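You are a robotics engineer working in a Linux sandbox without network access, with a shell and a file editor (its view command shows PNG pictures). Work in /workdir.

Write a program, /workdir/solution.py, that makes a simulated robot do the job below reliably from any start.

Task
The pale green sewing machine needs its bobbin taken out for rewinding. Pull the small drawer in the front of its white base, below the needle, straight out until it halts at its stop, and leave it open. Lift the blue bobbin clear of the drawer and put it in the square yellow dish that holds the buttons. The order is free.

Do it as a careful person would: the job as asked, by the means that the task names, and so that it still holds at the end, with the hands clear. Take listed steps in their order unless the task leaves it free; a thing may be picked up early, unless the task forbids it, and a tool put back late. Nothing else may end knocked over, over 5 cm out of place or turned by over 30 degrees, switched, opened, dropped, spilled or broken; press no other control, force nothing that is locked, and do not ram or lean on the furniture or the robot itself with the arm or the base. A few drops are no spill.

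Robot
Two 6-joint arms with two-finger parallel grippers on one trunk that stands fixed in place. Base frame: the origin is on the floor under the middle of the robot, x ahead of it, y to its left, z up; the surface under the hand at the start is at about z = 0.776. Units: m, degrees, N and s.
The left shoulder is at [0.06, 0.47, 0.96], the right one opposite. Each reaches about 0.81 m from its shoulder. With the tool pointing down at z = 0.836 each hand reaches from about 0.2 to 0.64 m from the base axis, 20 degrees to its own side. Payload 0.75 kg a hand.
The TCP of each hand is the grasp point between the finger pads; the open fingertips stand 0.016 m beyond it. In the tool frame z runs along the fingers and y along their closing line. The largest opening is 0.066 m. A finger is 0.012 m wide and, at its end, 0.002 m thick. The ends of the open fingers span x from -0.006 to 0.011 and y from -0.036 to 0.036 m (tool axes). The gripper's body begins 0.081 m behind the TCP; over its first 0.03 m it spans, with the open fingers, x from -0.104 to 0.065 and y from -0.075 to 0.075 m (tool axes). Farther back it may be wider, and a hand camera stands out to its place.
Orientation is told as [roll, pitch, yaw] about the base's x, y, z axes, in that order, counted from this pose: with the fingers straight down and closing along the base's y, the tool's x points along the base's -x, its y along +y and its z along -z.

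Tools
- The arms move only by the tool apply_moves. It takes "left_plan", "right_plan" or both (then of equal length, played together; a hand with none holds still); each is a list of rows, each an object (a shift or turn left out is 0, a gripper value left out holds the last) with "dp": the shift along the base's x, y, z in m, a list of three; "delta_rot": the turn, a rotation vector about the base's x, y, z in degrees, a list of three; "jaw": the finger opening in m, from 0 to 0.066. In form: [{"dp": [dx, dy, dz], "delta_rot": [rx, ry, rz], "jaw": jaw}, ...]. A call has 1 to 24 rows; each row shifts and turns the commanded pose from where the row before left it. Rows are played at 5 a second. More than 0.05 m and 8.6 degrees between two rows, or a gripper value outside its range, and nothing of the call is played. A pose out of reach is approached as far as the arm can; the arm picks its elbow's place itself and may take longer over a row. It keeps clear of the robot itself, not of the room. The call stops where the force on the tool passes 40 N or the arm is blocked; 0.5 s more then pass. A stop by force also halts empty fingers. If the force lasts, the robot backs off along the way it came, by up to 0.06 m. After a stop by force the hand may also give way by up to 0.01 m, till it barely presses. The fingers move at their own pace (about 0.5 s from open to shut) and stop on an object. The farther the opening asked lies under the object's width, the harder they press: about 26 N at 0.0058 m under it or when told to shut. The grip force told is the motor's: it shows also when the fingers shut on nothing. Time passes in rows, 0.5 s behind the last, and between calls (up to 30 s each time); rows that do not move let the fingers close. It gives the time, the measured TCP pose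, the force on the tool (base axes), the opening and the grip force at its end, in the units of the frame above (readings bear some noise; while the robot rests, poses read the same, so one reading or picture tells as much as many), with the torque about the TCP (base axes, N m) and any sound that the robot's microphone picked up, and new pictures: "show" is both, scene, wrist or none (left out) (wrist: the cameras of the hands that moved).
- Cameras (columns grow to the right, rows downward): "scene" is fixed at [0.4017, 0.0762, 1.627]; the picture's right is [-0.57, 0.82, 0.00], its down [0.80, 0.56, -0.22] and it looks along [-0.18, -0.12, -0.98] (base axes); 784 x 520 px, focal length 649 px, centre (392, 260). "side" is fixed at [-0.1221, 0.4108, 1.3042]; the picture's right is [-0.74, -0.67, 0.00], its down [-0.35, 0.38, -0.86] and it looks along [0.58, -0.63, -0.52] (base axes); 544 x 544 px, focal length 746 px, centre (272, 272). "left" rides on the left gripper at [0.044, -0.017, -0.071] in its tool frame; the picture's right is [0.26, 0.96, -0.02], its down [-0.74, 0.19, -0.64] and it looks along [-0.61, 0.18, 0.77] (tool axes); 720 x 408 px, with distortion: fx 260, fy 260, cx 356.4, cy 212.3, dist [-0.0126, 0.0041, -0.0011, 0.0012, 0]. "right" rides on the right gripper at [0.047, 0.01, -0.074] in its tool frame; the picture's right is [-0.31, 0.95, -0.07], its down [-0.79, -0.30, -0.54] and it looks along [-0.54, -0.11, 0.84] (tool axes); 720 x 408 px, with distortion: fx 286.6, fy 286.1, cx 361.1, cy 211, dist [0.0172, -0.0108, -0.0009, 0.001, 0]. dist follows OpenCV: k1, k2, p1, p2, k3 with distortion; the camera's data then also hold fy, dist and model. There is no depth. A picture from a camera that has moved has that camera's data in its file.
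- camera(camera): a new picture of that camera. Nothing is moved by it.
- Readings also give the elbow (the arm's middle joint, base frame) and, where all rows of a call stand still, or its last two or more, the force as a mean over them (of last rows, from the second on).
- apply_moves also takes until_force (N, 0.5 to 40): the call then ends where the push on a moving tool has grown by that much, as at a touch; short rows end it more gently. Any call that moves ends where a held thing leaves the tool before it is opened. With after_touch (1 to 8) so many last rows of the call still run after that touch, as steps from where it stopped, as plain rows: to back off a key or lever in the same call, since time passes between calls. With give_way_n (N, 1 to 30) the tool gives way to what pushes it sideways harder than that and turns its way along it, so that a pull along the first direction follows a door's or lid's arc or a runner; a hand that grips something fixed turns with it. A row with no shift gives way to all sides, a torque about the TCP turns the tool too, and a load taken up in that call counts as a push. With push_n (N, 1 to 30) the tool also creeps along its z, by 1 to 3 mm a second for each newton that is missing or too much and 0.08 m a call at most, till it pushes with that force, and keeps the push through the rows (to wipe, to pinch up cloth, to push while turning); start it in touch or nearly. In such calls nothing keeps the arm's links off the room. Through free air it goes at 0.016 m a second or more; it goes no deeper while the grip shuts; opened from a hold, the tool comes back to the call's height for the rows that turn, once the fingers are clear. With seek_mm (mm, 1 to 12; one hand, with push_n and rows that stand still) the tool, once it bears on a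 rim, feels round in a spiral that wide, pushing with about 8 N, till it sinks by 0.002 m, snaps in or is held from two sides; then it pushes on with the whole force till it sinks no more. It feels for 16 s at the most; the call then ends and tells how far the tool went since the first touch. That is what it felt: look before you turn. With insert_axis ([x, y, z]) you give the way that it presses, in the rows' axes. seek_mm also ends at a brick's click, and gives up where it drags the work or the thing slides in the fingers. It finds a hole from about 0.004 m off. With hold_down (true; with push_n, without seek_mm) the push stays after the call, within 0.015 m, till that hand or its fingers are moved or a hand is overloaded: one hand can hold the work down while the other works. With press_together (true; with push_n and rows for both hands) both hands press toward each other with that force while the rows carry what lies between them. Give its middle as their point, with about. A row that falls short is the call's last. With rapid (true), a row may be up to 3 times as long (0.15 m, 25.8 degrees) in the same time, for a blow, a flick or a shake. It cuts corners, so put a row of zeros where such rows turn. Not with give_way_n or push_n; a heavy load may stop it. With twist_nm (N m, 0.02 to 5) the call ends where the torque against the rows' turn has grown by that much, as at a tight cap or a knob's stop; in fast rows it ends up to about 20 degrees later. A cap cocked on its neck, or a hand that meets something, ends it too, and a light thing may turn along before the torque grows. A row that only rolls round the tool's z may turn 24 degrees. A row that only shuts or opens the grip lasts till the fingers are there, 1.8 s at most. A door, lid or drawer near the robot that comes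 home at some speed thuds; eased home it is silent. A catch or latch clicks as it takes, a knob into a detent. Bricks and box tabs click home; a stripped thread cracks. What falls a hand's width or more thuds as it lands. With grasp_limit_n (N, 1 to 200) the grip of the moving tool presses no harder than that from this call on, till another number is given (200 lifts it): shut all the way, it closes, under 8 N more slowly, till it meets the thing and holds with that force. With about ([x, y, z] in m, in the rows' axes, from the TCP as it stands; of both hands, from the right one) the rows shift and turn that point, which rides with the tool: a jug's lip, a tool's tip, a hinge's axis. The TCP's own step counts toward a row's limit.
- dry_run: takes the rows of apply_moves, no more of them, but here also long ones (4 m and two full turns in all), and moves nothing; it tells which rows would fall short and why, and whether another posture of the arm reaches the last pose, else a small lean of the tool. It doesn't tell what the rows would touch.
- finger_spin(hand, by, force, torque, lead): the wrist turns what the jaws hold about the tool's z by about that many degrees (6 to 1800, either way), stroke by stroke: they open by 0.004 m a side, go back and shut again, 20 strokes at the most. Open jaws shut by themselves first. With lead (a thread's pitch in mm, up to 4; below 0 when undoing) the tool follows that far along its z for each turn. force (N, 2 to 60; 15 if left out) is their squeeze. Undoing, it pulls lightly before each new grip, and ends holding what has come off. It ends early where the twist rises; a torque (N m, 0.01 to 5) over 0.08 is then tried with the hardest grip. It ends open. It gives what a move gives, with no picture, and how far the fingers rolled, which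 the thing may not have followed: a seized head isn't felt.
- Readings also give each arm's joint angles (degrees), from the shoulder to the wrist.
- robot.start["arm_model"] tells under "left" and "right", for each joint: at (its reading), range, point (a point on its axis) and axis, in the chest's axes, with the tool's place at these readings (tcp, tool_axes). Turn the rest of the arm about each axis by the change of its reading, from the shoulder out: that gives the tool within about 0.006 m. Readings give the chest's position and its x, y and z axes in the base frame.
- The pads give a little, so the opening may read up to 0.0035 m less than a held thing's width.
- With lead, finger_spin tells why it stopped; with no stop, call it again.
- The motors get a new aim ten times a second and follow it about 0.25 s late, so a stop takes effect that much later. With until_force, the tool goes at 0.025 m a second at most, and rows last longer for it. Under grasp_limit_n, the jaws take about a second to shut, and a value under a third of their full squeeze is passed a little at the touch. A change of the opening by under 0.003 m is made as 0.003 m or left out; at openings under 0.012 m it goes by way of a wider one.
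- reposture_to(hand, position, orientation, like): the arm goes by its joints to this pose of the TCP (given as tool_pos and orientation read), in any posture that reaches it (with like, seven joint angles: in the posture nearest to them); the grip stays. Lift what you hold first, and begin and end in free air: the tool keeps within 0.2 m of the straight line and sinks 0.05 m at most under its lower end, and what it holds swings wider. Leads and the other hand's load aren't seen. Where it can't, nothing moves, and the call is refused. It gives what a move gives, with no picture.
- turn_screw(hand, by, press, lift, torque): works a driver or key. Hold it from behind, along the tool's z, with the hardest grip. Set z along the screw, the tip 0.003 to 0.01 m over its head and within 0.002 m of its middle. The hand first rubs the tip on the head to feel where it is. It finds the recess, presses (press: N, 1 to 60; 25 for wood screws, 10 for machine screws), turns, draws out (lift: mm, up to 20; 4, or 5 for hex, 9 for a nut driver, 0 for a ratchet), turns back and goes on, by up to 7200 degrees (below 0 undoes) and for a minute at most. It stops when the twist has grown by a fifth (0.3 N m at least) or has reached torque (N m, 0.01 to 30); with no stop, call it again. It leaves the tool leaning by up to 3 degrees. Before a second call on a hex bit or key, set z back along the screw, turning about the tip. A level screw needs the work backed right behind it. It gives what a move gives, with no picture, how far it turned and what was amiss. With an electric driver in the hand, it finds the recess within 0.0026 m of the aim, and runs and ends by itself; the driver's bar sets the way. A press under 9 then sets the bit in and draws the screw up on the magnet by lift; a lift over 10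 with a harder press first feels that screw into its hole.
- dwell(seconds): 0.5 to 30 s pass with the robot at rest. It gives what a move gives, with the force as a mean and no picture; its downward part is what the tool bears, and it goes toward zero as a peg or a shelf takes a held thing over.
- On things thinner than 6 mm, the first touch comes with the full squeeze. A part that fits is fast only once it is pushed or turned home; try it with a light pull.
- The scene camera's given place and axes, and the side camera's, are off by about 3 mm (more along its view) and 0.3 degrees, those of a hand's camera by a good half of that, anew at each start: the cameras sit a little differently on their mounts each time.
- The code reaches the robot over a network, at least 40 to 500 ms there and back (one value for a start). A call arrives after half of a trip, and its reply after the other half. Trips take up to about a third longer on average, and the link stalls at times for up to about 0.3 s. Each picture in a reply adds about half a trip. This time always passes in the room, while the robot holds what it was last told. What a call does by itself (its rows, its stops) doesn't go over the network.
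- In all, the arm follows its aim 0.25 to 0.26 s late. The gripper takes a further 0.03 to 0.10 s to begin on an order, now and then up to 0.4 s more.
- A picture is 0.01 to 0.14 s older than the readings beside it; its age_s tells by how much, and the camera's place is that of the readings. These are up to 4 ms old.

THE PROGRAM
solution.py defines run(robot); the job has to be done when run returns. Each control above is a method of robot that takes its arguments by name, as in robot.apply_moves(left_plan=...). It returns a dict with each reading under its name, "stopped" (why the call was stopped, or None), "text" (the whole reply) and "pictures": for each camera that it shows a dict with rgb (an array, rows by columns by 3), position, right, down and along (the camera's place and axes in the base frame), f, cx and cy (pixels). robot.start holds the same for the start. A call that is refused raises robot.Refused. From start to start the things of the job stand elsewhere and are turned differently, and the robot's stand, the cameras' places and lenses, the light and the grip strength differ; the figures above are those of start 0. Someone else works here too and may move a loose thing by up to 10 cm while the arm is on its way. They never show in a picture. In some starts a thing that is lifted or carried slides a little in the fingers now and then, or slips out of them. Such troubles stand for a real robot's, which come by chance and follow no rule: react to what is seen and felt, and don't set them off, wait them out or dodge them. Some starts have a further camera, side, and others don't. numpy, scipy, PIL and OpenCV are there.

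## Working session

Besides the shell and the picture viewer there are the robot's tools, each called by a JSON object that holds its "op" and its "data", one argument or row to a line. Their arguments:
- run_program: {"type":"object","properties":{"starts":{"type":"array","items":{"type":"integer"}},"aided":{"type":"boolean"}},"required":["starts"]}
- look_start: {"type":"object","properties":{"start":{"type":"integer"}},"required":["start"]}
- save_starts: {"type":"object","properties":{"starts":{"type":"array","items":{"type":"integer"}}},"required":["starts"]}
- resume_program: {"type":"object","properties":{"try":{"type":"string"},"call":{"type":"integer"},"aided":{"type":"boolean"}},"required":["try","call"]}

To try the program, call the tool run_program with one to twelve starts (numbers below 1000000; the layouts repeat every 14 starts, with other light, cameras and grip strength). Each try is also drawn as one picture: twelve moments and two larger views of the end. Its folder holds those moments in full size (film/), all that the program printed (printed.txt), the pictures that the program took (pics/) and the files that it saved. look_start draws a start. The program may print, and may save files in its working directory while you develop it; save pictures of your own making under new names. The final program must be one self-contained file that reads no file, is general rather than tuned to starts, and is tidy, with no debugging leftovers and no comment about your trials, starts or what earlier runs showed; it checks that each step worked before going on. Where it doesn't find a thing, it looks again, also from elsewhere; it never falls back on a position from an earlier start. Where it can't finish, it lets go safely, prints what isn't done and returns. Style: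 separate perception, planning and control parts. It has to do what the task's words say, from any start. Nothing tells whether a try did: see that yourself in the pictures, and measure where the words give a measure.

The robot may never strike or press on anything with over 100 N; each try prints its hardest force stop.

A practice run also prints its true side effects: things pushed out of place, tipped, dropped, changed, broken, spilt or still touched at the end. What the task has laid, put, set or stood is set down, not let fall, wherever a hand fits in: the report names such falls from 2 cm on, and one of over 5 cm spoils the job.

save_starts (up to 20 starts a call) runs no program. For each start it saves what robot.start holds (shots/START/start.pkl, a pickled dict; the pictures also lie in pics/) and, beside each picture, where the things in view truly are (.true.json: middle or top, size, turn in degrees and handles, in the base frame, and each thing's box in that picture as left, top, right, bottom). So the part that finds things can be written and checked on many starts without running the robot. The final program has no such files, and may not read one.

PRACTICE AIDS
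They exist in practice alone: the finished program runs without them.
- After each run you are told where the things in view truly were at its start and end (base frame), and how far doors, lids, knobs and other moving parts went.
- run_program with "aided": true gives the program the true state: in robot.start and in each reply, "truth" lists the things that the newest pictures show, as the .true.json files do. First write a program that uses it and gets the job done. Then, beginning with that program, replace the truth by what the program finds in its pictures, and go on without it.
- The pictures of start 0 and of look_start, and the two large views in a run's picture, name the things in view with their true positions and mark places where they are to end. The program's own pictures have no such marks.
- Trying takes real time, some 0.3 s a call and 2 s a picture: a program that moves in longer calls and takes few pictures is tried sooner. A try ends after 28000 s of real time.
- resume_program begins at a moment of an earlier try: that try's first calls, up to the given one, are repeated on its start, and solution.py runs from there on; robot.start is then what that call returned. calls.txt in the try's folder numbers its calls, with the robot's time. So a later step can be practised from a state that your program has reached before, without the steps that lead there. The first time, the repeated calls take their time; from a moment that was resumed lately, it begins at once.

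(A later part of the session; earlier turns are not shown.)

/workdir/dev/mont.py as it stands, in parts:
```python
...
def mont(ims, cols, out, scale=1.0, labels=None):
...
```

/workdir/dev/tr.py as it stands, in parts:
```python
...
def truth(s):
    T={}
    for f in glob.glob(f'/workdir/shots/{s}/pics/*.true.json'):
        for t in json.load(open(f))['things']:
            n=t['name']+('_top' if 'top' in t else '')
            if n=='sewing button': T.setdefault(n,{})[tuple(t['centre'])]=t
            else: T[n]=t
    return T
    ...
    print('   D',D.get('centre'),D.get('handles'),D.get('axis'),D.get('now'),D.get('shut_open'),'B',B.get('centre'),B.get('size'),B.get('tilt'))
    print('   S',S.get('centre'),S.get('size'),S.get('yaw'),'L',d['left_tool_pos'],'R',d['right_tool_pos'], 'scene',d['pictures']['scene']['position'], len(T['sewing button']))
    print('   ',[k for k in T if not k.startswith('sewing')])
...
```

```bash
cd /workdir; mkdir -p dev/src; cat > dev/src/00_head.py <<'E'
"""Opens the sewing machine's bobbin drawer and puts the blue bobbin into the button dish.

Parts: geometry and shapes, perception, planning, control, and the job itself.
Lengths are in metres and angles in radians. Unless named otherwise, places are in the
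machine frame: its origin lies on the table under the middle of the drawer's opening,
x runs into the machine, y to the left and z up.
"""
import itertools
from dataclasses import dataclass, field

import cv2
import numpy as np
from scipy.spatial.transform import Rotation

MM = 1e-3
DEG = np.pi / 180
UP = np.array([0.0, 0.0, 1.0])


class Trouble(Exception):
    """A step did not work out."""


# --------------------------------------------------------------------------------------
# Geometry and shapes
# --------------------------------------------------------------------------------------

def mm(*values):
    return np.array(values, float) * MM


def unit(v):
    return v / np.maximum(np.linalg.norm(v, axis=-1, keepdims=True), 1e-12)


def turn(vector):
    """Rotation matrix of a rotation vector."""
    return cv2.Rodrigues(np.asarray(vector, float))[0]


def turn_vector(matrix):
    return Rotation.from_matrix(matrix).as_rotvec()


def pose(position, rotation=None):
    result = np.eye(4)
    result[:3, 3] = position
    if rotation is not None:
        result[:3, :3] = rotation
    return result


def inverse(frame):
    return pose(-frame[:3, :3].T @ frame[:3, 3], frame[:3, :3].T)


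def apply(frame, points):
    return np.asarray(points) @ frame[:3, :3].T + frame[:3, 3]


def shifted(frame, offset):
    return pose(frame[:3, 3] + offset, frame[:3, :3])


def nudged(frame, step):
    """The frame shifted by step[:3] and turned about its own origin by step[3:6]."""
    return pose(frame[:3, 3] + step[:3], turn(step[3:6]) @ frame[:3, :3])


def difference(to, start):
    """The step that nudges start into to."""
    return np.r_[to[:3, 3] - start[:3, 3], turn_vector(to[:3, :3] @ start[:3, :3].T)]


def grid(*axes):
    return np.stack(np.meshgrid(*axes, indexing="ij"), -1).reshape(-1, len(axes))


def circle(count):
    angles = np.arange(count) * 2 * np.pi / count
    return np.c_[np.cos(angles), np.sin(angles), np.zeros(count)]


def box_distance(points, box):
    """Signed distance of points from a box given by its low and high corner."""
    beyond = np.maximum(box[0] - points, points - box[1])
    return np.linalg.norm(np.maximum(beyond, 0), axis=-1) + np.minimum(beyond.max(-1), 0)


def hidden(eye, points, boxes):
    """Whether one of the boxes stands between the eye and each point."""
    ray = eye - points
    ray = np.where(np.abs(ray) < 1e-9, 1e-9, ray)
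    blocked = np.zeros(points.shape[:-1], bool)
    for low, high in boxes:
        a, b = (low - points) / ray, (high - points) / ray
        enter, leave = np.minimum(a, b).max(-1), np.maximum(a, b).min(-1)
        blocked |= (enter < leave) & (leave > 0) & (enter < 1)
    return blocked


TABLE_HEIGHT = 0.776
BASE = mm((0, -334.5, 0), (190, 85.3, 59.5))
COLUMN = mm((40, -332, 59), (162, -220, 245))
BEAM = mm((58, -332, 165), (142, 40, 258))
HEAD = mm((58, -35, 130), (138, 40, 258))
FITTINGS = [
    mm((38, -90, 175), (60, -60, 205)),       # tension knob
    mm((76, -12, 59), (122, 14, 132)),        # needle and presser foot
    mm((98, 12, 118), (124, 82, 132)),        # presser lever
    mm((20, -312, 80), (42, -228, 118)),      # start button and power switch
    mm((58, -362, 168), (144, -330, 252)),    # hand wheel
    mm((68, -290, 255), (142, 20, 305)),      # winder, spool ring and thread guide
]
MACHINE = [BASE, COLUMN, BEAM, HEAD]
BASE_ROUNDING = 2.0 * MM
NEEDLE_PLATE = mm((54.6, -39.7, 59.6), (132.4, 39.7, 59.6))
MOUTH = mm((0, -31, 10), (0, 31, 46.5))

DRAWER_TRAVEL = 55 * MM
PLATE = mm((-4.6, -28.7, 10.4), (-1.7, 28.7, 44.5))
PLATE_ROUNDING = 0.8 * MM
HANDLE = mm((-27.5, -22.5, 21.5), (-4.6, 22.5, 26.5))
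TRAY = mm((-1.7, -25.7, 13), (62, 25.7, 24.6))
TRAY_INSIDE = mm((1.5, -23.7, 15.2), (60, 23.7, 24.6))

BOBBIN_RADIUS = 9.6 * MM
BOBBIN_HEIGHT = 11.6 * MM
BUTTON_RADIUS = 10 * MM
BUTTON_TOP = 7.5 * MM
DISH_SIDE = 113 * MM
DISH_HEIGHT = 20 * MM
DISH_FLOOR = 3.5 * MM

JAW_OPEN = 66 * MM
TIP = mm(3.7, 0, 15.6)


def drawn(box, extension):
    """A part of the drawer when that is pulled out by extension."""
    return box - [extension, 0, 0]


def finger_points(side, jaw, back, across, outward):
    """Points of one wedge-shaped finger in the tool frame.

    back is the distance from its end; across (0 to 1) runs over its width toward the
    camera, and outward (0 to 1) from its gripping face to its back.
    """
    back, across, outward = np.broadcast_arrays(back, across, outward)
    far, near = -1.14 * MM - 0.353 * back, 8.59 * MM + 0.205 * back
    inner, outer = -0.11 * MM + 0.096 * back, 2.15 * MM + 0.427 * back
    return np.stack([far + across * (near - far),
                     side * (jaw / 2 + inner + outward * (outer - inner)), TIP[2] - back], -1)


def finger_knuckle(side, jaw):
    """Points on the round bulge at a finger's root, in the tool frame."""
    ring = circle(12)[:, [0, 2, 1]] * 10 * MM + mm(21, 0, -43)
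    return np.vstack([ring + [0, side * (jaw / 2 + y), 0] for y in mm(4, 30)])
E
cat > dev/src/10_view.py <<'E'


# --------------------------------------------------------------------------------------
# Perception: pictures and edge fitting
# --------------------------------------------------------------------------------------

def log_ratio(rgb, a, b):
    return np.log((rgb[..., a] + 10) / (rgb[..., b] + 10))


def lightness(rgb):
    return np.log(rgb.mean(-1) + 10)


def warmth(rgb):
    return log_ratio(rgb, 0, 2)


def paleness(rgb):
    return 0.5 * lightness(rgb) - np.maximum(warmth(rgb), 0)


def greenness(rgb):
    return 2.5 * np.maximum(log_ratio(rgb, 1, 0), -0.25) + 0.15 * lightness(rgb)


def yellowness(rgb):
    return (np.minimum(rgb[..., 1], rgb[..., 0]) * 2 - rgb[..., 0] - rgb[..., 2]) / 120


def ramp(value, low, high):
    return np.clip((value - low) / (high - low), 0, 1)


def robot_coloured(rgb):
    return (rgb.max(-1) < 80) & (np.abs(warmth(rgb)) < 0.3)


def camera_pose(picture):
    """The camera's given pose in the robot's base frame."""
    axes = np.array([picture["right"], picture["down"], picture["along"]], float).T
    return pose(picture["position"], Rotation.from_matrix(axes).as_matrix())


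class View:
    """An undistorted picture with the pose of its camera."""

    def __init__(self, picture, frame):
        self.frame = frame
        self.focal = np.array([picture["f"], picture.get("fy") or picture["f"]], float)
        self.centre = np.array([picture["cx"], picture["cy"]], float) - 0.5
        rgb = np.asarray(picture["rgb"], np.float32)
        self.free = np.ones(rgb.shape[:2], np.float32)
        if picture.get("dist") is not None:
            matrix = np.diag([*self.focal, 1.0])
            matrix[:2, 2] = self.centre
            dist = np.asarray(picture["dist"], float)
            rgb, self.free = (cv2.undistort(image, matrix, dist) for image in (rgb, self.free))
        self.rgb = cv2.GaussianBlur(rgb, (0, 0), 0.7)

    @property
    def eye(self):
        return self.frame[:3, 3]

    def project(self, points, frame=None):
        frame = self.frame if frame is None else frame
        local = (points - frame[:3, 3]) @ frame[:3, :3]
        return self.centre + self.focal * local[..., :2] / np.maximum(local[..., 2:], 1e-4)

    def on_level(self, pixels, height):
        """Where the pixels' rays meet a level plane."""
        flat = (np.asarray(pixels, float) - self.centre) / self.focal
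        ray = np.concatenate([flat, np.ones_like(flat[..., :1])], -1) @ self.frame[:3, :3].T
        return self.eye + ray * (height - self.eye[2]) / np.minimum(ray[..., 2:], -1e-3)

    @staticmethod
    def lookup(image, pixels):
        """The image's values at these pixels, zero outside it."""
        flat = np.clip(pixels.reshape(-1, 2), -9, 9000).astype(np.float32)
        padded = np.zeros((len(flat) // 1024 + 1, 1024, 2), np.float32)
        padded.reshape(-1, 2)[:len(flat)] = flat
        values = cv2.remap(image, padded, None, cv2.INTER_LINEAR)
        values = values.reshape(-1, *image.shape[2:])[:len(flat)]
        return values.reshape(pixels.shape[:-1] + image.shape[2:])

    def shows(self, pixels):
        return self.lookup(self.free, pixels) > 0.99

    def colours(self, points):
        """The colours at these points, and whether the picture shows them."""
        pixels = self.project(points)
        return self.lookup(self.rgb, pixels), self.shows(pixels)

    def mask_out(self, points, frame=None):
        """Leaves the convex shape spanned by the points out of all further work."""
        pixels = np.clip(self.project(points, frame), -3000, 3000)
        hull = cv2.convexHull(pixels.round().astype(np.int32))
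        cv2.fillConvexPoly(self.free, hull, 0)
        cv2.polylines(self.free, [hull], True, 0, 5)


@dataclass
class Edge:
    """Points on an outline; channel falls across it in the direction of outward."""
    points: np.ndarray
    along: np.ndarray
    outward: np.ndarray
    channel: object
    part: str = ""


class Outline:
    """Edges gathered into arrays, to be matched with a view."""

    def __init__(self, edges):
        def gather(name):
            return np.vstack([np.broadcast_to(getattr(e, name), e.points.shape) for e in edges])
        self.points, self.along, self.outward = map(gather, ("points", "along", "outward"))
        counts = [len(e.points) for e in edges]
        self.channels = list(dict.fromkeys(e.channel for e in edges))
        self.channel = np.repeat([self.channels.index(e.channel) for e in edges], counts)
        self.part = np.repeat([e.part for e in edges], counts)

    def normals(self, view, frame=None):
        """Unit vectors in the picture that cross the edges outward."""
        pixels = view.project(self.points, frame)
        along = unit(view.project(self.points + 1e-4 * self.along, frame) - pixels)
        normals = along[:, ::-1] * [-1, 1]
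        outward = view.project(self.points + 1e-4 * self.outward, frame) - pixels
        return normals * np.sign((normals * outward).sum(1, keepdims=True))

    def values(self, colours):
        """Each edge point's own channel, for colours indexed by edge point first."""
        result = np.zeros(colours.shape[:-1], np.float32)
        for index, channel in enumerate(self.channels):
            result[self.channel == index] = channel(colours[self.channel == index])
        return result

    def match(self, view, pixels, normals, reach):
        """Seeks each edge point within reach pixels; gives places, which found, which shown."""
        offsets = np.arange(-reach - 4, reach + 4.01, 0.5)
        line = pixels[:, None] + offsets[:, None] * normals[:, None]
        along = (normals[:, ::-1] * [-1, 1])[:, None]
        profile = np.mean([view.lookup(view.rgb, line + k * along) for k in (-1.5, 0, 1.5)], 0)
        shown = view.shows(line)
        usable = shown[:, 2:-14] & shown[:, 14:-2] & shown[:, 8:-8]
        value = self.values(profile)
        fall = (value[:, 5:-11] - value[:, 11:-5]) * usable
        nearness = 1 - 0.5 * (offsets[8:-8] / reach) ** 2
        peak = np.pad((fall[:, 1:-1] >= fall[:, :-2]) & (fall[:, 1:-1] >= fall[:, 2:]),
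                      ((0, 0), (1, 1)))
        best = (np.minimum(fall, 0.3) * nearness * peak).argmax(1)
        rows = np.arange(len(pixels))
        found = (fall[rows, best] > 0.07) & peak[rows, best]
        local = profile[rows[:, None], best[:, None] + np.arange(2, 15)]
        contrast = local[:, 10] - local[:, 2]
        slope = np.einsum("nkc,nc->nk", local[:, 2:] - local[:, :-2], contrast)
        weight = np.maximum(slope - 0.5 * slope[:, 2:-2].max(1, keepdims=True), 0) + 1e-9
        fine = (weight * np.arange(-5, 6)).sum(1) / weight.sum(1) * 0.5
        places = pixels + (offsets[8:-8][best] + fine)[:, None] * normals
        return places, found, usable[:, usable.shape[1] // 2]

    def fit(self, view, pixels_of, start, spread, reaches):
        """Fits the parameters of pixels_of, expected within spread of zero, to the view.

        Gives the parameters, which points then lie on an edge, and which are shown.
        """
        normals = self.normals(view)
        x = np.asarray(start, float) / spread
        for reach in reaches:
            pixels = pixels_of(x * spread)
            places, found, shown = self.match(view, pixels, normals, reach)
            slopes = np.stack([((pixels_of((x + 1e-3 * axis) * spread) - pixels) * normals).sum(1)
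                               for axis in np.eye(len(x))], 1) * 1e3
            for _ in range(5):
                miss = ((places - pixels_of(x * spread)) * normals).sum(1)
                weight = found / (1 + (miss / (0.3 * reach)) ** 2) ** 2 * min(1, (3 / reach) ** 2)
                x = x + np.linalg.solve(slopes.T @ (slopes * weight[:, None]) + np.eye(len(x)),
                                        slopes.T @ (weight * miss) - x)
        return x * spread, found & shown & (np.abs(miss) < 1.2), shown

    def support(self, view, pixels, normals, gap):
        """How well each of many placings (points by placings by 2) agrees with the view."""
        inner, outer = pixels - gap * normals[:, None], pixels + gap * normals[:, None]
        fall = self.values(view.lookup(view.rgb, inner)) - self.values(view.lookup(view.rgb, outer))
        return np.where(view.shows(inner) & view.shows(outer), ramp(fall, 0.03, 0.25), 0.3)


def calibrate_mount(picture, mount, jaw):
    """Corrects a hand camera's pose in the tool frame by the outline of the open fingers."""
    edges = []
    back = np.arange(4, 38, 1.5) * MM
    for side in (-1, 1):
        middle = finger_points(side, jaw, 20 * MM, 0.6, 0.3)
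        for points in (finger_points(side, jaw, back, 1, 1), finger_points(side, jaw, back, 0, 0),
                       finger_points(side, jaw, 0, np.linspace(0.2, 0.8, 10), 0)):
            along = unit(points[-1] - points[0])
            outward = points[0] - middle
            edges.append(Edge(points, along, unit(outward - along * (outward @ along)), darkness))
    outline, view = Outline(edges), View(picture, mount)
    spread = np.r_[mm(1.8, 1.8, 1.8), np.full(3, 0.17 * DEG)] * 2
    step, on_edge, shown = outline.fit(
        view, lambda x: view.project(outline.points, nudged(mount, x)), np.zeros(6), spread,
        (22, 14, 8, 4, 2.5, 2.5))
    return nudged(mount, step), on_edge.sum() / max(shown.sum(), 1)
E
python3 - <<'E'
s=open('/workdir/dev/src/10_view.py').read()
s=s.replace('''def warmth(rgb):''','''def darkness(rgb):
    return -0.5 * np.log(np.minimum(rgb.max(-1), 130) + 25)


def warmth(rgb):''')
open('/workdir/dev/src/10_view.py','w').write(s)
E
cat > dev/src/20_machine.py <<'E'


# --------------------------------------------------------------------------------------
# Perception: the machine and its drawer
# --------------------------------------------------------------------------------------

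def line_edge(eye, a, b, outward, channel, part, rounding=0.0, pitch=0.014):
    """A straight edge sampled about evenly as seen from the eye; a rounded one by its axis."""
    along = unit(b - a)
    dense = np.linspace(a, b, 400)
    seen_length = np.cumsum(np.linalg.norm(np.diff(unit(dense - eye), axis=0), axis=1))
    count = max(int(seen_length[-1] / pitch), 1)
    points = dense[np.searchsorted(seen_length, (np.arange(count) + 0.5) / count * seen_length[-1])]
    across = unit(np.cross(along, a - eye))
    across = across * np.sign(across @ outward)
    return Edge(points + rounding * across, along, across, channel, part)


def box_silhouette(eye, box, rounding, channel, part, pitch):
    core = box + np.array([[rounding], [-rounding]])
    edges = []
    for axis, i, j in ((0, 1, 2), (1, 2, 0), (2, 0, 1)):
        for end_i, end_j in itertools.product((0, 1), repeat=2):
            a, outward = core[0].copy(), np.zeros(3)
            a[i], a[j] = core[end_i, i], core[end_j, j]
            outward[i], outward[j] = 2 * end_i - 1, 2 * end_j - 1
            facing = (eye - a) * outward > rounding
            if facing[i] != facing[j]:
                b = a.copy()
                b[axis] = core[1, axis]
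                edges.append(line_edge(eye, a, b, outward, channel, part, rounding, pitch))
    return edges


def unhidden(eye, edges, boxes, margin):
    boxes = [box + np.array([[-margin], [margin]]) for box in boxes]
    for edge in edges:
        edge.points = edge.points[~hidden(eye, edge.points, boxes)]
    return edges


def machine_outline(eye, extension, pitch=0.014):
    """The edges of the base and of the drawer's front plate that can be seen from the eye."""
    plate, handle, tray = (drawn(box, extension) for box in (PLATE, HANDLE, TRAY))
    margin = 0.012 * np.linalg.norm(eye)
    base = box_silhouette(eye, BASE, BASE_ROUNDING, paleness, "base", pitch * 1.5)
    lintel = line_edge(eye, MOUTH[1] * [1, -0.9, 1], MOUTH[1] * [1, 0.9, 1], -UP, lightness,
                       "base", pitch=pitch)
    edges = unhidden(eye, base, [COLUMN, BEAM, HEAD, *FITTINGS, plate, handle, tray], margin)
    if -eye[0] > 0.3 * eye[2]:
        edges += unhidden(eye, [lintel], [plate], 0.8 * margin)
    edges += unhidden(eye, box_silhouette(eye, plate, PLATE_ROUNDING, greenness, "plate", pitch),
                      [handle, BASE + [[2 * margin], [0]], HEAD], margin)
    return Outline(edges)


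def machine_evidence(view, frames):
    """How well the machine's pale body on the wooden table explains a view, for each frame."""
    body = np.vstack([grid(*(np.linspace(low + 12 * MM, high - 12 * MM, n)
                             for low, high, n in zip(*box, counts)))
                      for box, counts in ((BASE, (4, 10, 2)), (COLUMN, (2, 2, 4)),
                                          (BEAM, (2, 8, 2)))])
    around = np.vstack([grid(mm(-18, -45), np.arange(-350, 111, 20) * MM, [0]),
                        grid(np.arange(0, 191, 20) * MM, mm(-380, -354, 104, 130), [0]),
                        grid(mm(215, 260), np.arange(-350, 111, 40) * MM, [0])])
    pale = ramp(warmth(view.rgb), 0.42, 0.3) * ramp(warmth(view.rgb), -0.35, -0.2)
    known = ~robot_coloured(view.rgb) * view.free
    evidence = cv2.GaussianBlur(((2 * pale - 1) * known).astype(np.float32), (0, 0), 2)
    rotations, origins = frames[:, :3, :3], frames[:, None, :3, 3]

    def read(points):
        return view.lookup(evidence, view.project(points @ rotations.transpose(0, 2, 1) + origins))
    eye = apply(inverse(frames[len(frames) // 2]), view.eye)
    return read(body).sum(1) - read(around[~hidden(eye, around, MACHINE)]).sum(1)


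def locate_machine(views):
    """The machine's frame from views whose poses are in the base frame, or None."""
    def frame_of(x):
        return pose(x[:3], turn(UP * x[3]))

    def best_near(centre, offsets):
        candidates = centre + offsets
        frames = np.tile(np.eye(4), (len(candidates), 1, 1))
        frames[:, :3, 3] = candidates[:, :3]
        frames[:, :3, :3] = Rotation.from_rotvec(candidates[:, 3:] * UP).as_matrix()
        score = sum(machine_evidence(view, frames) for view in views)
        return score.max(), candidates[score.argmax()]

    coarse = grid(mm(-50, -25, 0, 25, 50), mm(-50, -25, 0, 25, 50), [0], np.arange(-40, 41, 8) * DEG)
    fine = grid(np.arange(-18, 19, 6) * MM, np.arange(-24, 25, 6) * MM, [0],
                np.arange(-6, 7, 2) * DEG)
    cells = grid(np.arange(0.3, 0.81, 0.125), np.arange(-0.625, 0.88, 0.125), [TABLE_HEIGHT], [0])
    rough = sorted((best_near(cell, coarse) for cell in cells), key=lambda r: -r[0])[:4]
    score, guess = max((best_near(x, fine) for _, x in rough), key=lambda r: r[0])
    if score < 40:
        return None
    fits, weights = [], []
    for view in views:
        given = view.frame
        view.frame = inverse(frame_of(guess)) @ given
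        outline = machine_outline(view.eye, 0.0, pitch=0.006)
        step, on_edge, _ = outline.fit(
            view, lambda x: view.project(apply(frame_of(guess + x), outline.points), given),
            np.zeros(4), np.r_[mm(15, 15, 3), 3 * DEG], (20, 14, 9, 5, 3, 3))
        view.frame = given
        fits.append(guess + step)
        weights.append(float(on_edge.sum()) ** 2)
    return frame_of(np.average(fits, 0, weights)) if max(weights) > 25 ** 2 else None


def register(view, extension, spread):
    """Fits a hand camera's pose and the drawer's extension to the machine in the view.

    spread holds how far the camera's place, its turn and the extension may be off.
    Corrects the view's pose and gives the extension, or None if the machine isn't seen.
    """
    spreads = np.repeat(spread, (3, 3, 1))
    expected = view.frame

    def fit(start, reaches):
        view.frame = nudged(expected, start)
        outline = machine_outline(view.eye, extension + start[6])
        slides = np.outer(outline.part == "plate", [-1, 0, 0])
        x, on_edge, shown = outline.fit(
            view, lambda x: view.project(outline.points + (x[6] - start[6]) * slides,
                                         nudged(expected, x)), start, spreads, reaches)
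        shares = [on_edge[outline.part == part].sum() / max(shown[outline.part == part].sum(), 25)
                  for part in ("base", "plate")]
        return x, min(shares), on_edge.sum()

    outline = machine_outline(view.eye, extension)
    plate = outline.part == "plate"
    pixels, normals = view.project(outline.points), outline.normals(view)
    radius = 2.2 * view.focal[0] * np.hypot(spread[1], spread[0] / np.linalg.norm(view.eye))
    shifts = grid(*[np.arange(-(radius // 4), radius // 4 + 1) * 4] * 2)
    support = outline.support(view, pixels[:, None] + shifts, normals, 4)
    score = support[plate].sum(0) * 2 + support[~plate].sum(0)
    fits = []
    while len(fits) < 3 and score.max() > 0:
        shift = shifts[score.argmax()]
        score[np.linalg.norm(shifts - shift, axis=1) < 14] = 0
        start = np.zeros(7)
        start[3:6] = expected[:3, :3] @ [shift[1], -shift[0], 0] / view.focal[0]
        fits.append(fit(fit(start, (16, 11, 7, 5))[0], (4, 2.5, 2.5)))
    step, share, _ = max(fits, key=lambda f: f[1] * f[2], default=(None, 0, 0))
    view.quality = share
    if share < 0.5:
        view.frame = expected
        return None
    view.frame = nudged(expected, step)
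    return extension + step[6]
E
cat > dev/build.sh <<'E'
#!/bin/bash
# build.sh [extra files...]: concatenates the parts (and dev-only extras) into solution.py
cd /workdir; cat dev/src/*.py > dev/sol.py; cat dev/sol.py "$@" > solution.py
E
chmod +x dev/build.sh; cat dev/src/*.py > dev/sol.py
cat > dev/t_loc.py <<'E'
import sys,time; sys.path.insert(0,'/workdir/dev')
from tr import truth,start,frame; from sol import *
np.set_printoptions(suppress=True,precision=1,linewidth=200)
E={}
for s in range(60):
    d=start(s);M=frame(truth(s))
    for cs in (('scene',),('scene','side')):
        t=time.time(); F=locate_machine([View(d['pictures'][c],camera_pose(d['pictures'][c])) for c in cs])
        if F is None: print(s,cs,'none'); continue
        e=difference(F,M)[[0,1,2,5]]/[MM,MM,MM,DEG]; E.setdefault(cs,[]).append(e)
        if np.abs(e[:3]).max()>11 or abs(e[3])>1.2: print(s,cs,e)
for k,v in E.items(): print(k,np.mean(v,0),np.std(v,0),np.abs(v).max(0))
print(time.time()-t)
R0=np.diag([-1.,1,-1]);Q=[]
for s in range(60):
    d=start(s)
    for h in('left','right'):
        T=pose(d[h+'_tool_pos'],Rotation.from_euler('xyz',d[h+'_orientation'],degrees=True).as_matrix()@R0)
        m=inverse(T)@camera_pose(d['pictures'][h]); m2,q=calibrate_mount(d['pictures'][h],m,d[h+'_gripper_width'])
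        Q.append(np.r_[difference(m2,m)/([MM]*3+[DEG/10]*3),q*100])
        if q<.7: print(s,h,Q[-1])
print(np.mean(Q,0),np.std(Q,0))
E
time python3 dev/t_loc.py
```

```text
2 ('scene',) [  3.3  -5.2 -12.    0.4]
2 ('scene', 'side') [  4.3  -4.8 -12.    0.4]
4 ('scene', 'side') none
7 ('scene',) [  1.1 -16.   -4.    0.4]
7 ('scene', 'side') [  1.2 -11.1  -2.4   0.3]
15 ('scene',) none
16 ('scene',) [  8.3  -9.5 -13.9   0.3]
16 ('scene', 'side') [ 10.2   6.1 -12.    0.1]
21 ('scene', 'side') [ 1.2 -1.1 -1.9  1.7]
23 ('scene',) none
29 ('scene', 'side') [12.1  1.8 -9.3  0.4]
30 ('scene',) [  3.7   3.5 -13.3   0.3]
30 ('scene', 'side') [  5.   -0.3 -13.1   0.3]
31 ('scene',) [ -0.2   3.7 -11.1   0.1]
38 ('scene',) [-12.7  -4.4  -1.4   0.3]
38 ('scene', 'side') [-11.1  -3.3  -1.3   0.3]
40 ('scene',) [ 5.5 -2.8 -2.   3.5]
40 ('scene', 'side') none
42 ('scene',) [ -1.9 -61.6  -0.    0.2]
43 ('scene',) [ -3.2   7.8 -11.3   0.5]
44 ('scene',) [  4.2   2.2 -13.1   0.2]
44 ('scene', 'side') [  6.2  -1.9 -13.    0.2]
45 ('scene', 'side') [16.7 -2.  -7.6  0.3]
47 ('scene',) [-1.6 16.3  4.2  0.5]
49 ('scene', 'side') none
56 ('scene',) none
57 ('scene',) [ -1.5 -35.7 -10.9   0.2]
58 ('scene',) [  7.5  -0.9 -13.9   0.3]
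58 ('scene', 'side') [  9.5  -1.8 -13.8   0.3]
('scene',) [ 0.4 -1.8 -3.7  0.3] [ 4.5 10.4  5.2  0.5] [12.7 61.6 13.9  3.5]
('scene', 'side') [ 1.5 -0.  -3.3  0.3] [4.7 3.4 4.9 0.3] [16.7 11.1 13.8  1.7]
3.023333787918091
[ 0.5  0.2 -0.5 -0.1 -0.2 -0.1 98.3] [1.5 1.3 1.8 0.8 0.8 1.1 3.1]
real	4m41.226s
user	4m33.457s
sys	0m1.082s
```

```bash
cd /workdir; cat > dev/v1.py <<'E'
import sys,time; sys.path.insert(0,'/workdir/dev')
from tr import truth,start,frame; from sol import *; from mont import mont
out=[];lab=[]
for s,c in [(4,'scene'),(15,'scene'),(23,'scene'),(40,'scene'),(40,'side'),(42,'scene'),(49,'scene'),(49,'side'),(56,'scene'),(57,'scene')]:
    p=start(s)['pictures'][c]; view=View(p,camera_pose(p))
    pale = ramp(warmth(view.rgb), 0.42, 0.3) * ramp(warmth(view.rgb), -0.35, -0.2); ev=(2*pale-1)*~robot_coloured(view.rgb)
    out+=[p['rgb'][...,::-1].copy(),np.dstack([(ev*127+127).astype(np.uint8)]*3)];lab+=[f'{s}{c}','']
mont(out,4,'dev/a.png',0.5,lab)
E
python3 dev/v1.py
```

```text
(no output)
```

View /workdir/dev/a.png

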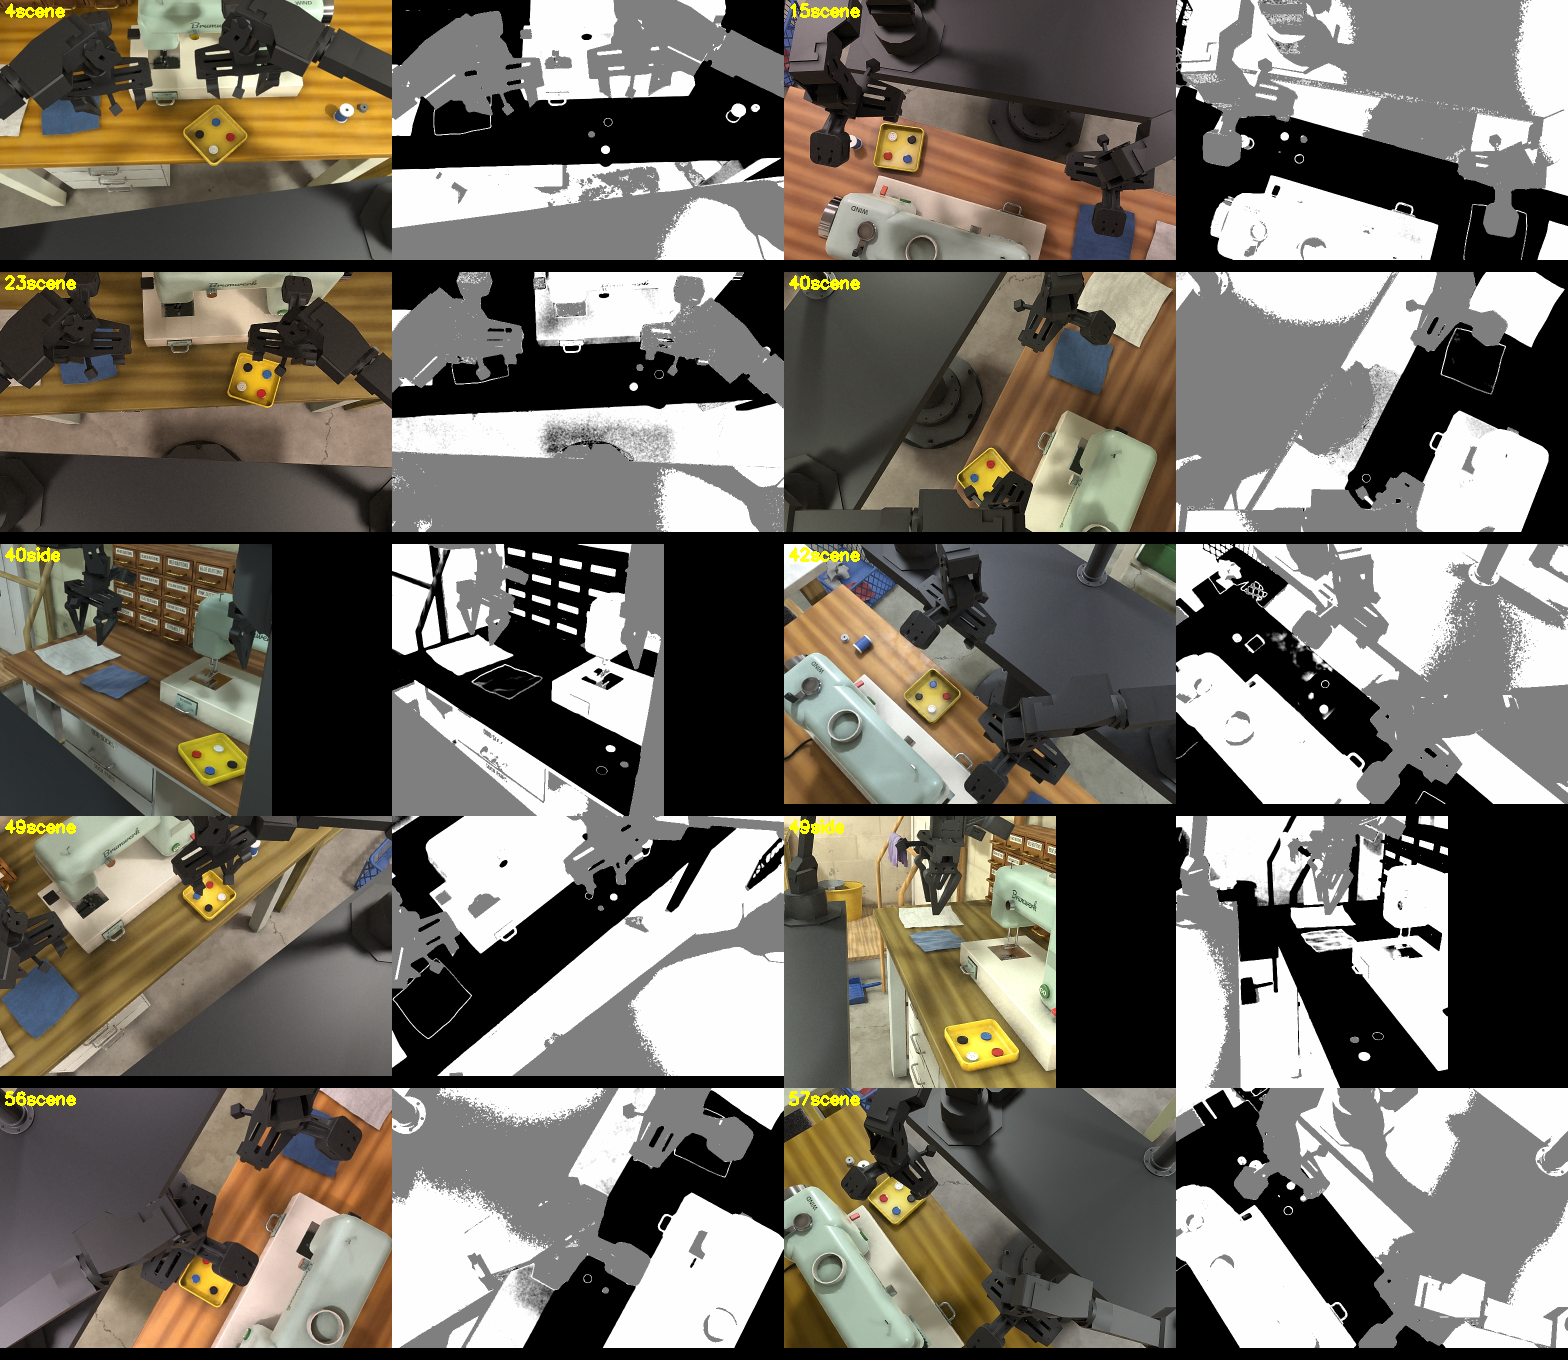

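```bash
cd /workdir; cat > dev/ed.py <<'E'
def rep(f,a,b,n=1):
    f='/workdir/dev/src/'+f; s=open(f).read(); assert s.count(a)>=1,('missing',a[:60]); assert n==0 or s.count(a)==n,('count',s.count(a),a[:60]); open(f,'w').write(s.replace(a,b))
def between(f,a,b,new):
    f='/workdir/dev/src/'+f; s=open(f).read(); i=s.index(a); j=s.index(b,i+1) if b else len(s); open(f,'w').write(s[:i]+new+s[j:])
E
python3 - <<'E'
import sys; sys.path.insert(0,'/workdir/dev')
from ed import *
between('20_machine.py','def machine_evidence','def register','''class MachineSearch:
    """Scores placings of the pale machine on the wooden table in one view."""

    def __init__(self, view):
        def filled(box, *counts):
            return grid(*(np.linspace(low + 12 * MM, high - 12 * MM, count)
                          for low, high, count in zip(*box, counts)))
        self.view = view
        self.white = grid(mm(10, 28), np.arange(-320, 81, 26) * MM, mm(55))
        self.green = np.vstack([filled(COLUMN, 2, 2, 4), filled(BEAM, 2, 7, 2)])
        self.rest = np.vstack([filled(BASE, 3, 7, 2), grid(mm(-25), mm(-15, -5, 5, 15), mm(24))])
        self.table = np.vstack([grid(mm(-18, -50), np.arange(-350, 111, 20) * MM, [0]),
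                                grid(np.arange(0, 191, 20) * MM, mm(-354, 104, 130), [0]),
                                grid(mm(215), np.arange(-350, 111, 40) * MM, [0])])
        coloured = np.maximum(ramp(warmth(view.rgb), 0.3, 0.42), ramp(warmth(view.rgb), -0.25, -0.4))
        pale = (1 - coloured) * ramp(view.rgb.mean(-1), 70, 120)
        green = np.clip(log_ratio(view.rgb, 1, 0), -0.2, 0.2)
        self.maps = cv2.GaussianBlur(
            (np.dstack([pale, coloured, pale * green]) * view.free[..., None]).astype(np.float32),
            (0, 0), 2)

    def score(self, frames):
        def read(points):
            placed = points @ frames[:, :3, :3].transpose(0, 2, 1) + frames[:, None, :3, 3]
            return self.view.lookup(self.maps, self.view.project(placed)).sum(1).T
        eye = apply(inverse(frames[len(frames) // 2]), self.view.eye)
        white, green = read(self.white), read(self.green)
        body = white + green + read(self.rest)
        table = read(self.table[~hidden(eye, self.table, MACHINE)])
        tint = green[2] / (green[0] + 1) - white[2] / (white[0] + 1)
        return (body[0] - 3 * body[1] + table[1] - 2 * table[0]
                + 2 * ramp(tint, 0, 0.08) * np.minimum(white[0], green[0]))


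def locate_machine(views):
    """The machine's frame from views whose poses are in the base frame, or None."""
    searches = [MachineSearch(view) for view in views]

    def frame_of(x):
        return pose(x[:3], turn(UP * x[3]))

    def best_near(centre, offsets):
        candidates = centre + offsets
        frames = np.tile(np.eye(4), (len(candidates), 1, 1))
        frames[:, :3, 3] = candidates[:, :3]
        frames[:, :3, :3] = Rotation.from_rotvec(candidates[:, 3:] * UP).as_matrix()
        score = sum(search.score(frames) for search in searches)
        return score.max(), candidates[score.argmax()]

    def fit_edges(view, guess):
        outline = machine_outline(apply(inverse(frame_of(guess)), view.eye), 0.0, pitch=0.005)
        step, on_edge, _ = outline.fit(
            view, lambda x: view.project(apply(frame_of(guess + x), outline.points)), np.zeros(4),
            np.r_[mm(15, 15, 8), 3 * DEG], (20, 14, 9, 5, 3, 3),
            inverse(frame_of(guess)) @ view.frame)
        return guess + step, on_edge.sum()

    steps = mm(-50, -25, 0, 25, 50)
    coarse = grid(steps, steps, [0], np.arange(-32, 33, 8) * DEG)
    fine = grid(np.arange(-18, 19, 6) * MM, np.arange(-30, 31, 6) * MM, mm(-10, 0, 10),
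                np.arange(-6, 7, 2) * DEG)
    cells = grid(np.arange(0.3, 0.7, 0.125), np.arange(-0.625, 0.88, 0.125), [TABLE_HEIGHT], [0])
    rough = sorted((best_near(cell, coarse) for cell in cells), key=lambda r: -r[0])[:4]
    score, guess = max((best_near(x, fine) for _, x in rough), key=lambda r: r[0])
    fits, counts = zip(*(fit_edges(view, guess) for view in views))
    if score < 50 or max(counts) < 25:
        return None
    return frame_of(np.average(fits, 0, np.square(counts)))


''')
rep('10_view.py','def fit(self, view, pixels_of, start, spread, reaches):','def fit(self, view, pixels_of, start, spread, reaches, frame=None):')
rep('10_view.py','''        normals = self.normals(view)
        x =''','''        normals = self.normals(view, frame)
        x =''')
E
cat dev/src/*.py > dev/sol.py; sed -i '/^R0=np.diag/,$d' dev/t_loc.py; time python3 dev/t_loc.py
```

```text
2 ('scene', 'side') [ 10.1  -6.  -24.2   0.4]
7 ('scene',) [ -0.5  -2.3 -15.2   0.4]
21 ('scene', 'side') [ 1.2 -0.7 -2.   1.6]
25 ('scene',) [  3.5  -0.7 -17.8   0.1]
30 ('scene',) [  8.5   5.3 -26.    0.3]
32 ('scene',) none
37 ('scene',) none
38 ('scene',) [-12.6  -4.6   0.3   0.3]
38 ('scene', 'side') [-11.3  -4.    1.    0.3]
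40 ('scene',) [  5.3   2.  -12.8   1.6]
42 ('scene',) [ -2.7 -33.8 -10.    0.2]
43 ('scene',) [ -3.2   7.7 -11.2   0.5]
44 ('scene',) [  3.9   2.2 -11.8   0.1]
46 ('scene',) [  9.2  -3.2 -15.5   0.3]
49 ('scene',) none
53 ('scene',) [ 12.    4.5 -15.4   0.2]
56 ('scene',) [  3.3  -4.3 -11.4   0.2]
57 ('scene',) [  1.1 -14.1 -12.6   0.2]
58 ('scene', 'side') [ 13.7  -1.6 -20.4   0.3]
('scene',) [ 0.4 -1.  -5.2  0.3] [4.7 5.8 6.2 0.2] [12.6 33.8 26.   1.6]
('scene', 'side') [ 0.1 -0.6 -0.6  0.3] [3.6 2.4 5.  0.2] [13.7  6.  24.2  1.6]
0.5653574466705322
real	0m57.217s
user	0m52.590s
sys	0m1.364s
```

```bash
cd /workdir; cat > dev/v1.py <<'E'
import sys,time; sys.path.insert(0,'/workdir/dev')
from tr import truth,start,frame; import sol; from sol import *; from mont import mont
np.set_printoptions(suppress=True,precision=3,linewidth=200)
out=[];lab=[]
of=Outline.fit
def fit(self,view,pixels_of,*a,**k):
    x,on,sh=of(self,view,pixels_of,*a,**k)
    im=view.rgb[...,::-1].astype(np.uint8).copy()
    for u,u0,o,s in zip(pixels_of(x),pixels_of(x*0),on,sh):
        cv2.circle(im,tuple(np.clip(u0,-9,2000).round().astype(int)),1,(255,0,0),-1)
        cv2.circle(im,tuple(np.clip(u,-9,2000).round().astype(int)),1,(0,255,0) if o else (0,0,255),-1)
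    out.append(im); print(x,on.sum(),sh.sum()); return x,on,sh
Outline.fit=fit
for s in (32,37,49,30,25,42):
    p=start(s)['pictures']['scene']; view=View(p,camera_pose(p)); locate_machine([view]); print(s,MachineSearch(view).score(frame(truth(s))[None]))
mont(out,3,'dev/a.png',0.75)
E
python3 dev/v1.py
```

```text
[-0.013 -0.005 -0.001  0.061] 19 84
32 [120.797]
[-0.012  0.004  0.001 -0.036] 16 85
37 [88.931]
[-0.014 -0.007 -0.002  0.049] 23 81
49 [157.092]
[ 0.002 -0.009 -0.002  0.017] 50 83
30 [169.373]
[-0.003 -0.002 -0.001 -0.047] 55 79
25 [197.677]
[-0.001 -0.012 -0.     0.003] 55 89
42 [193.304]
```

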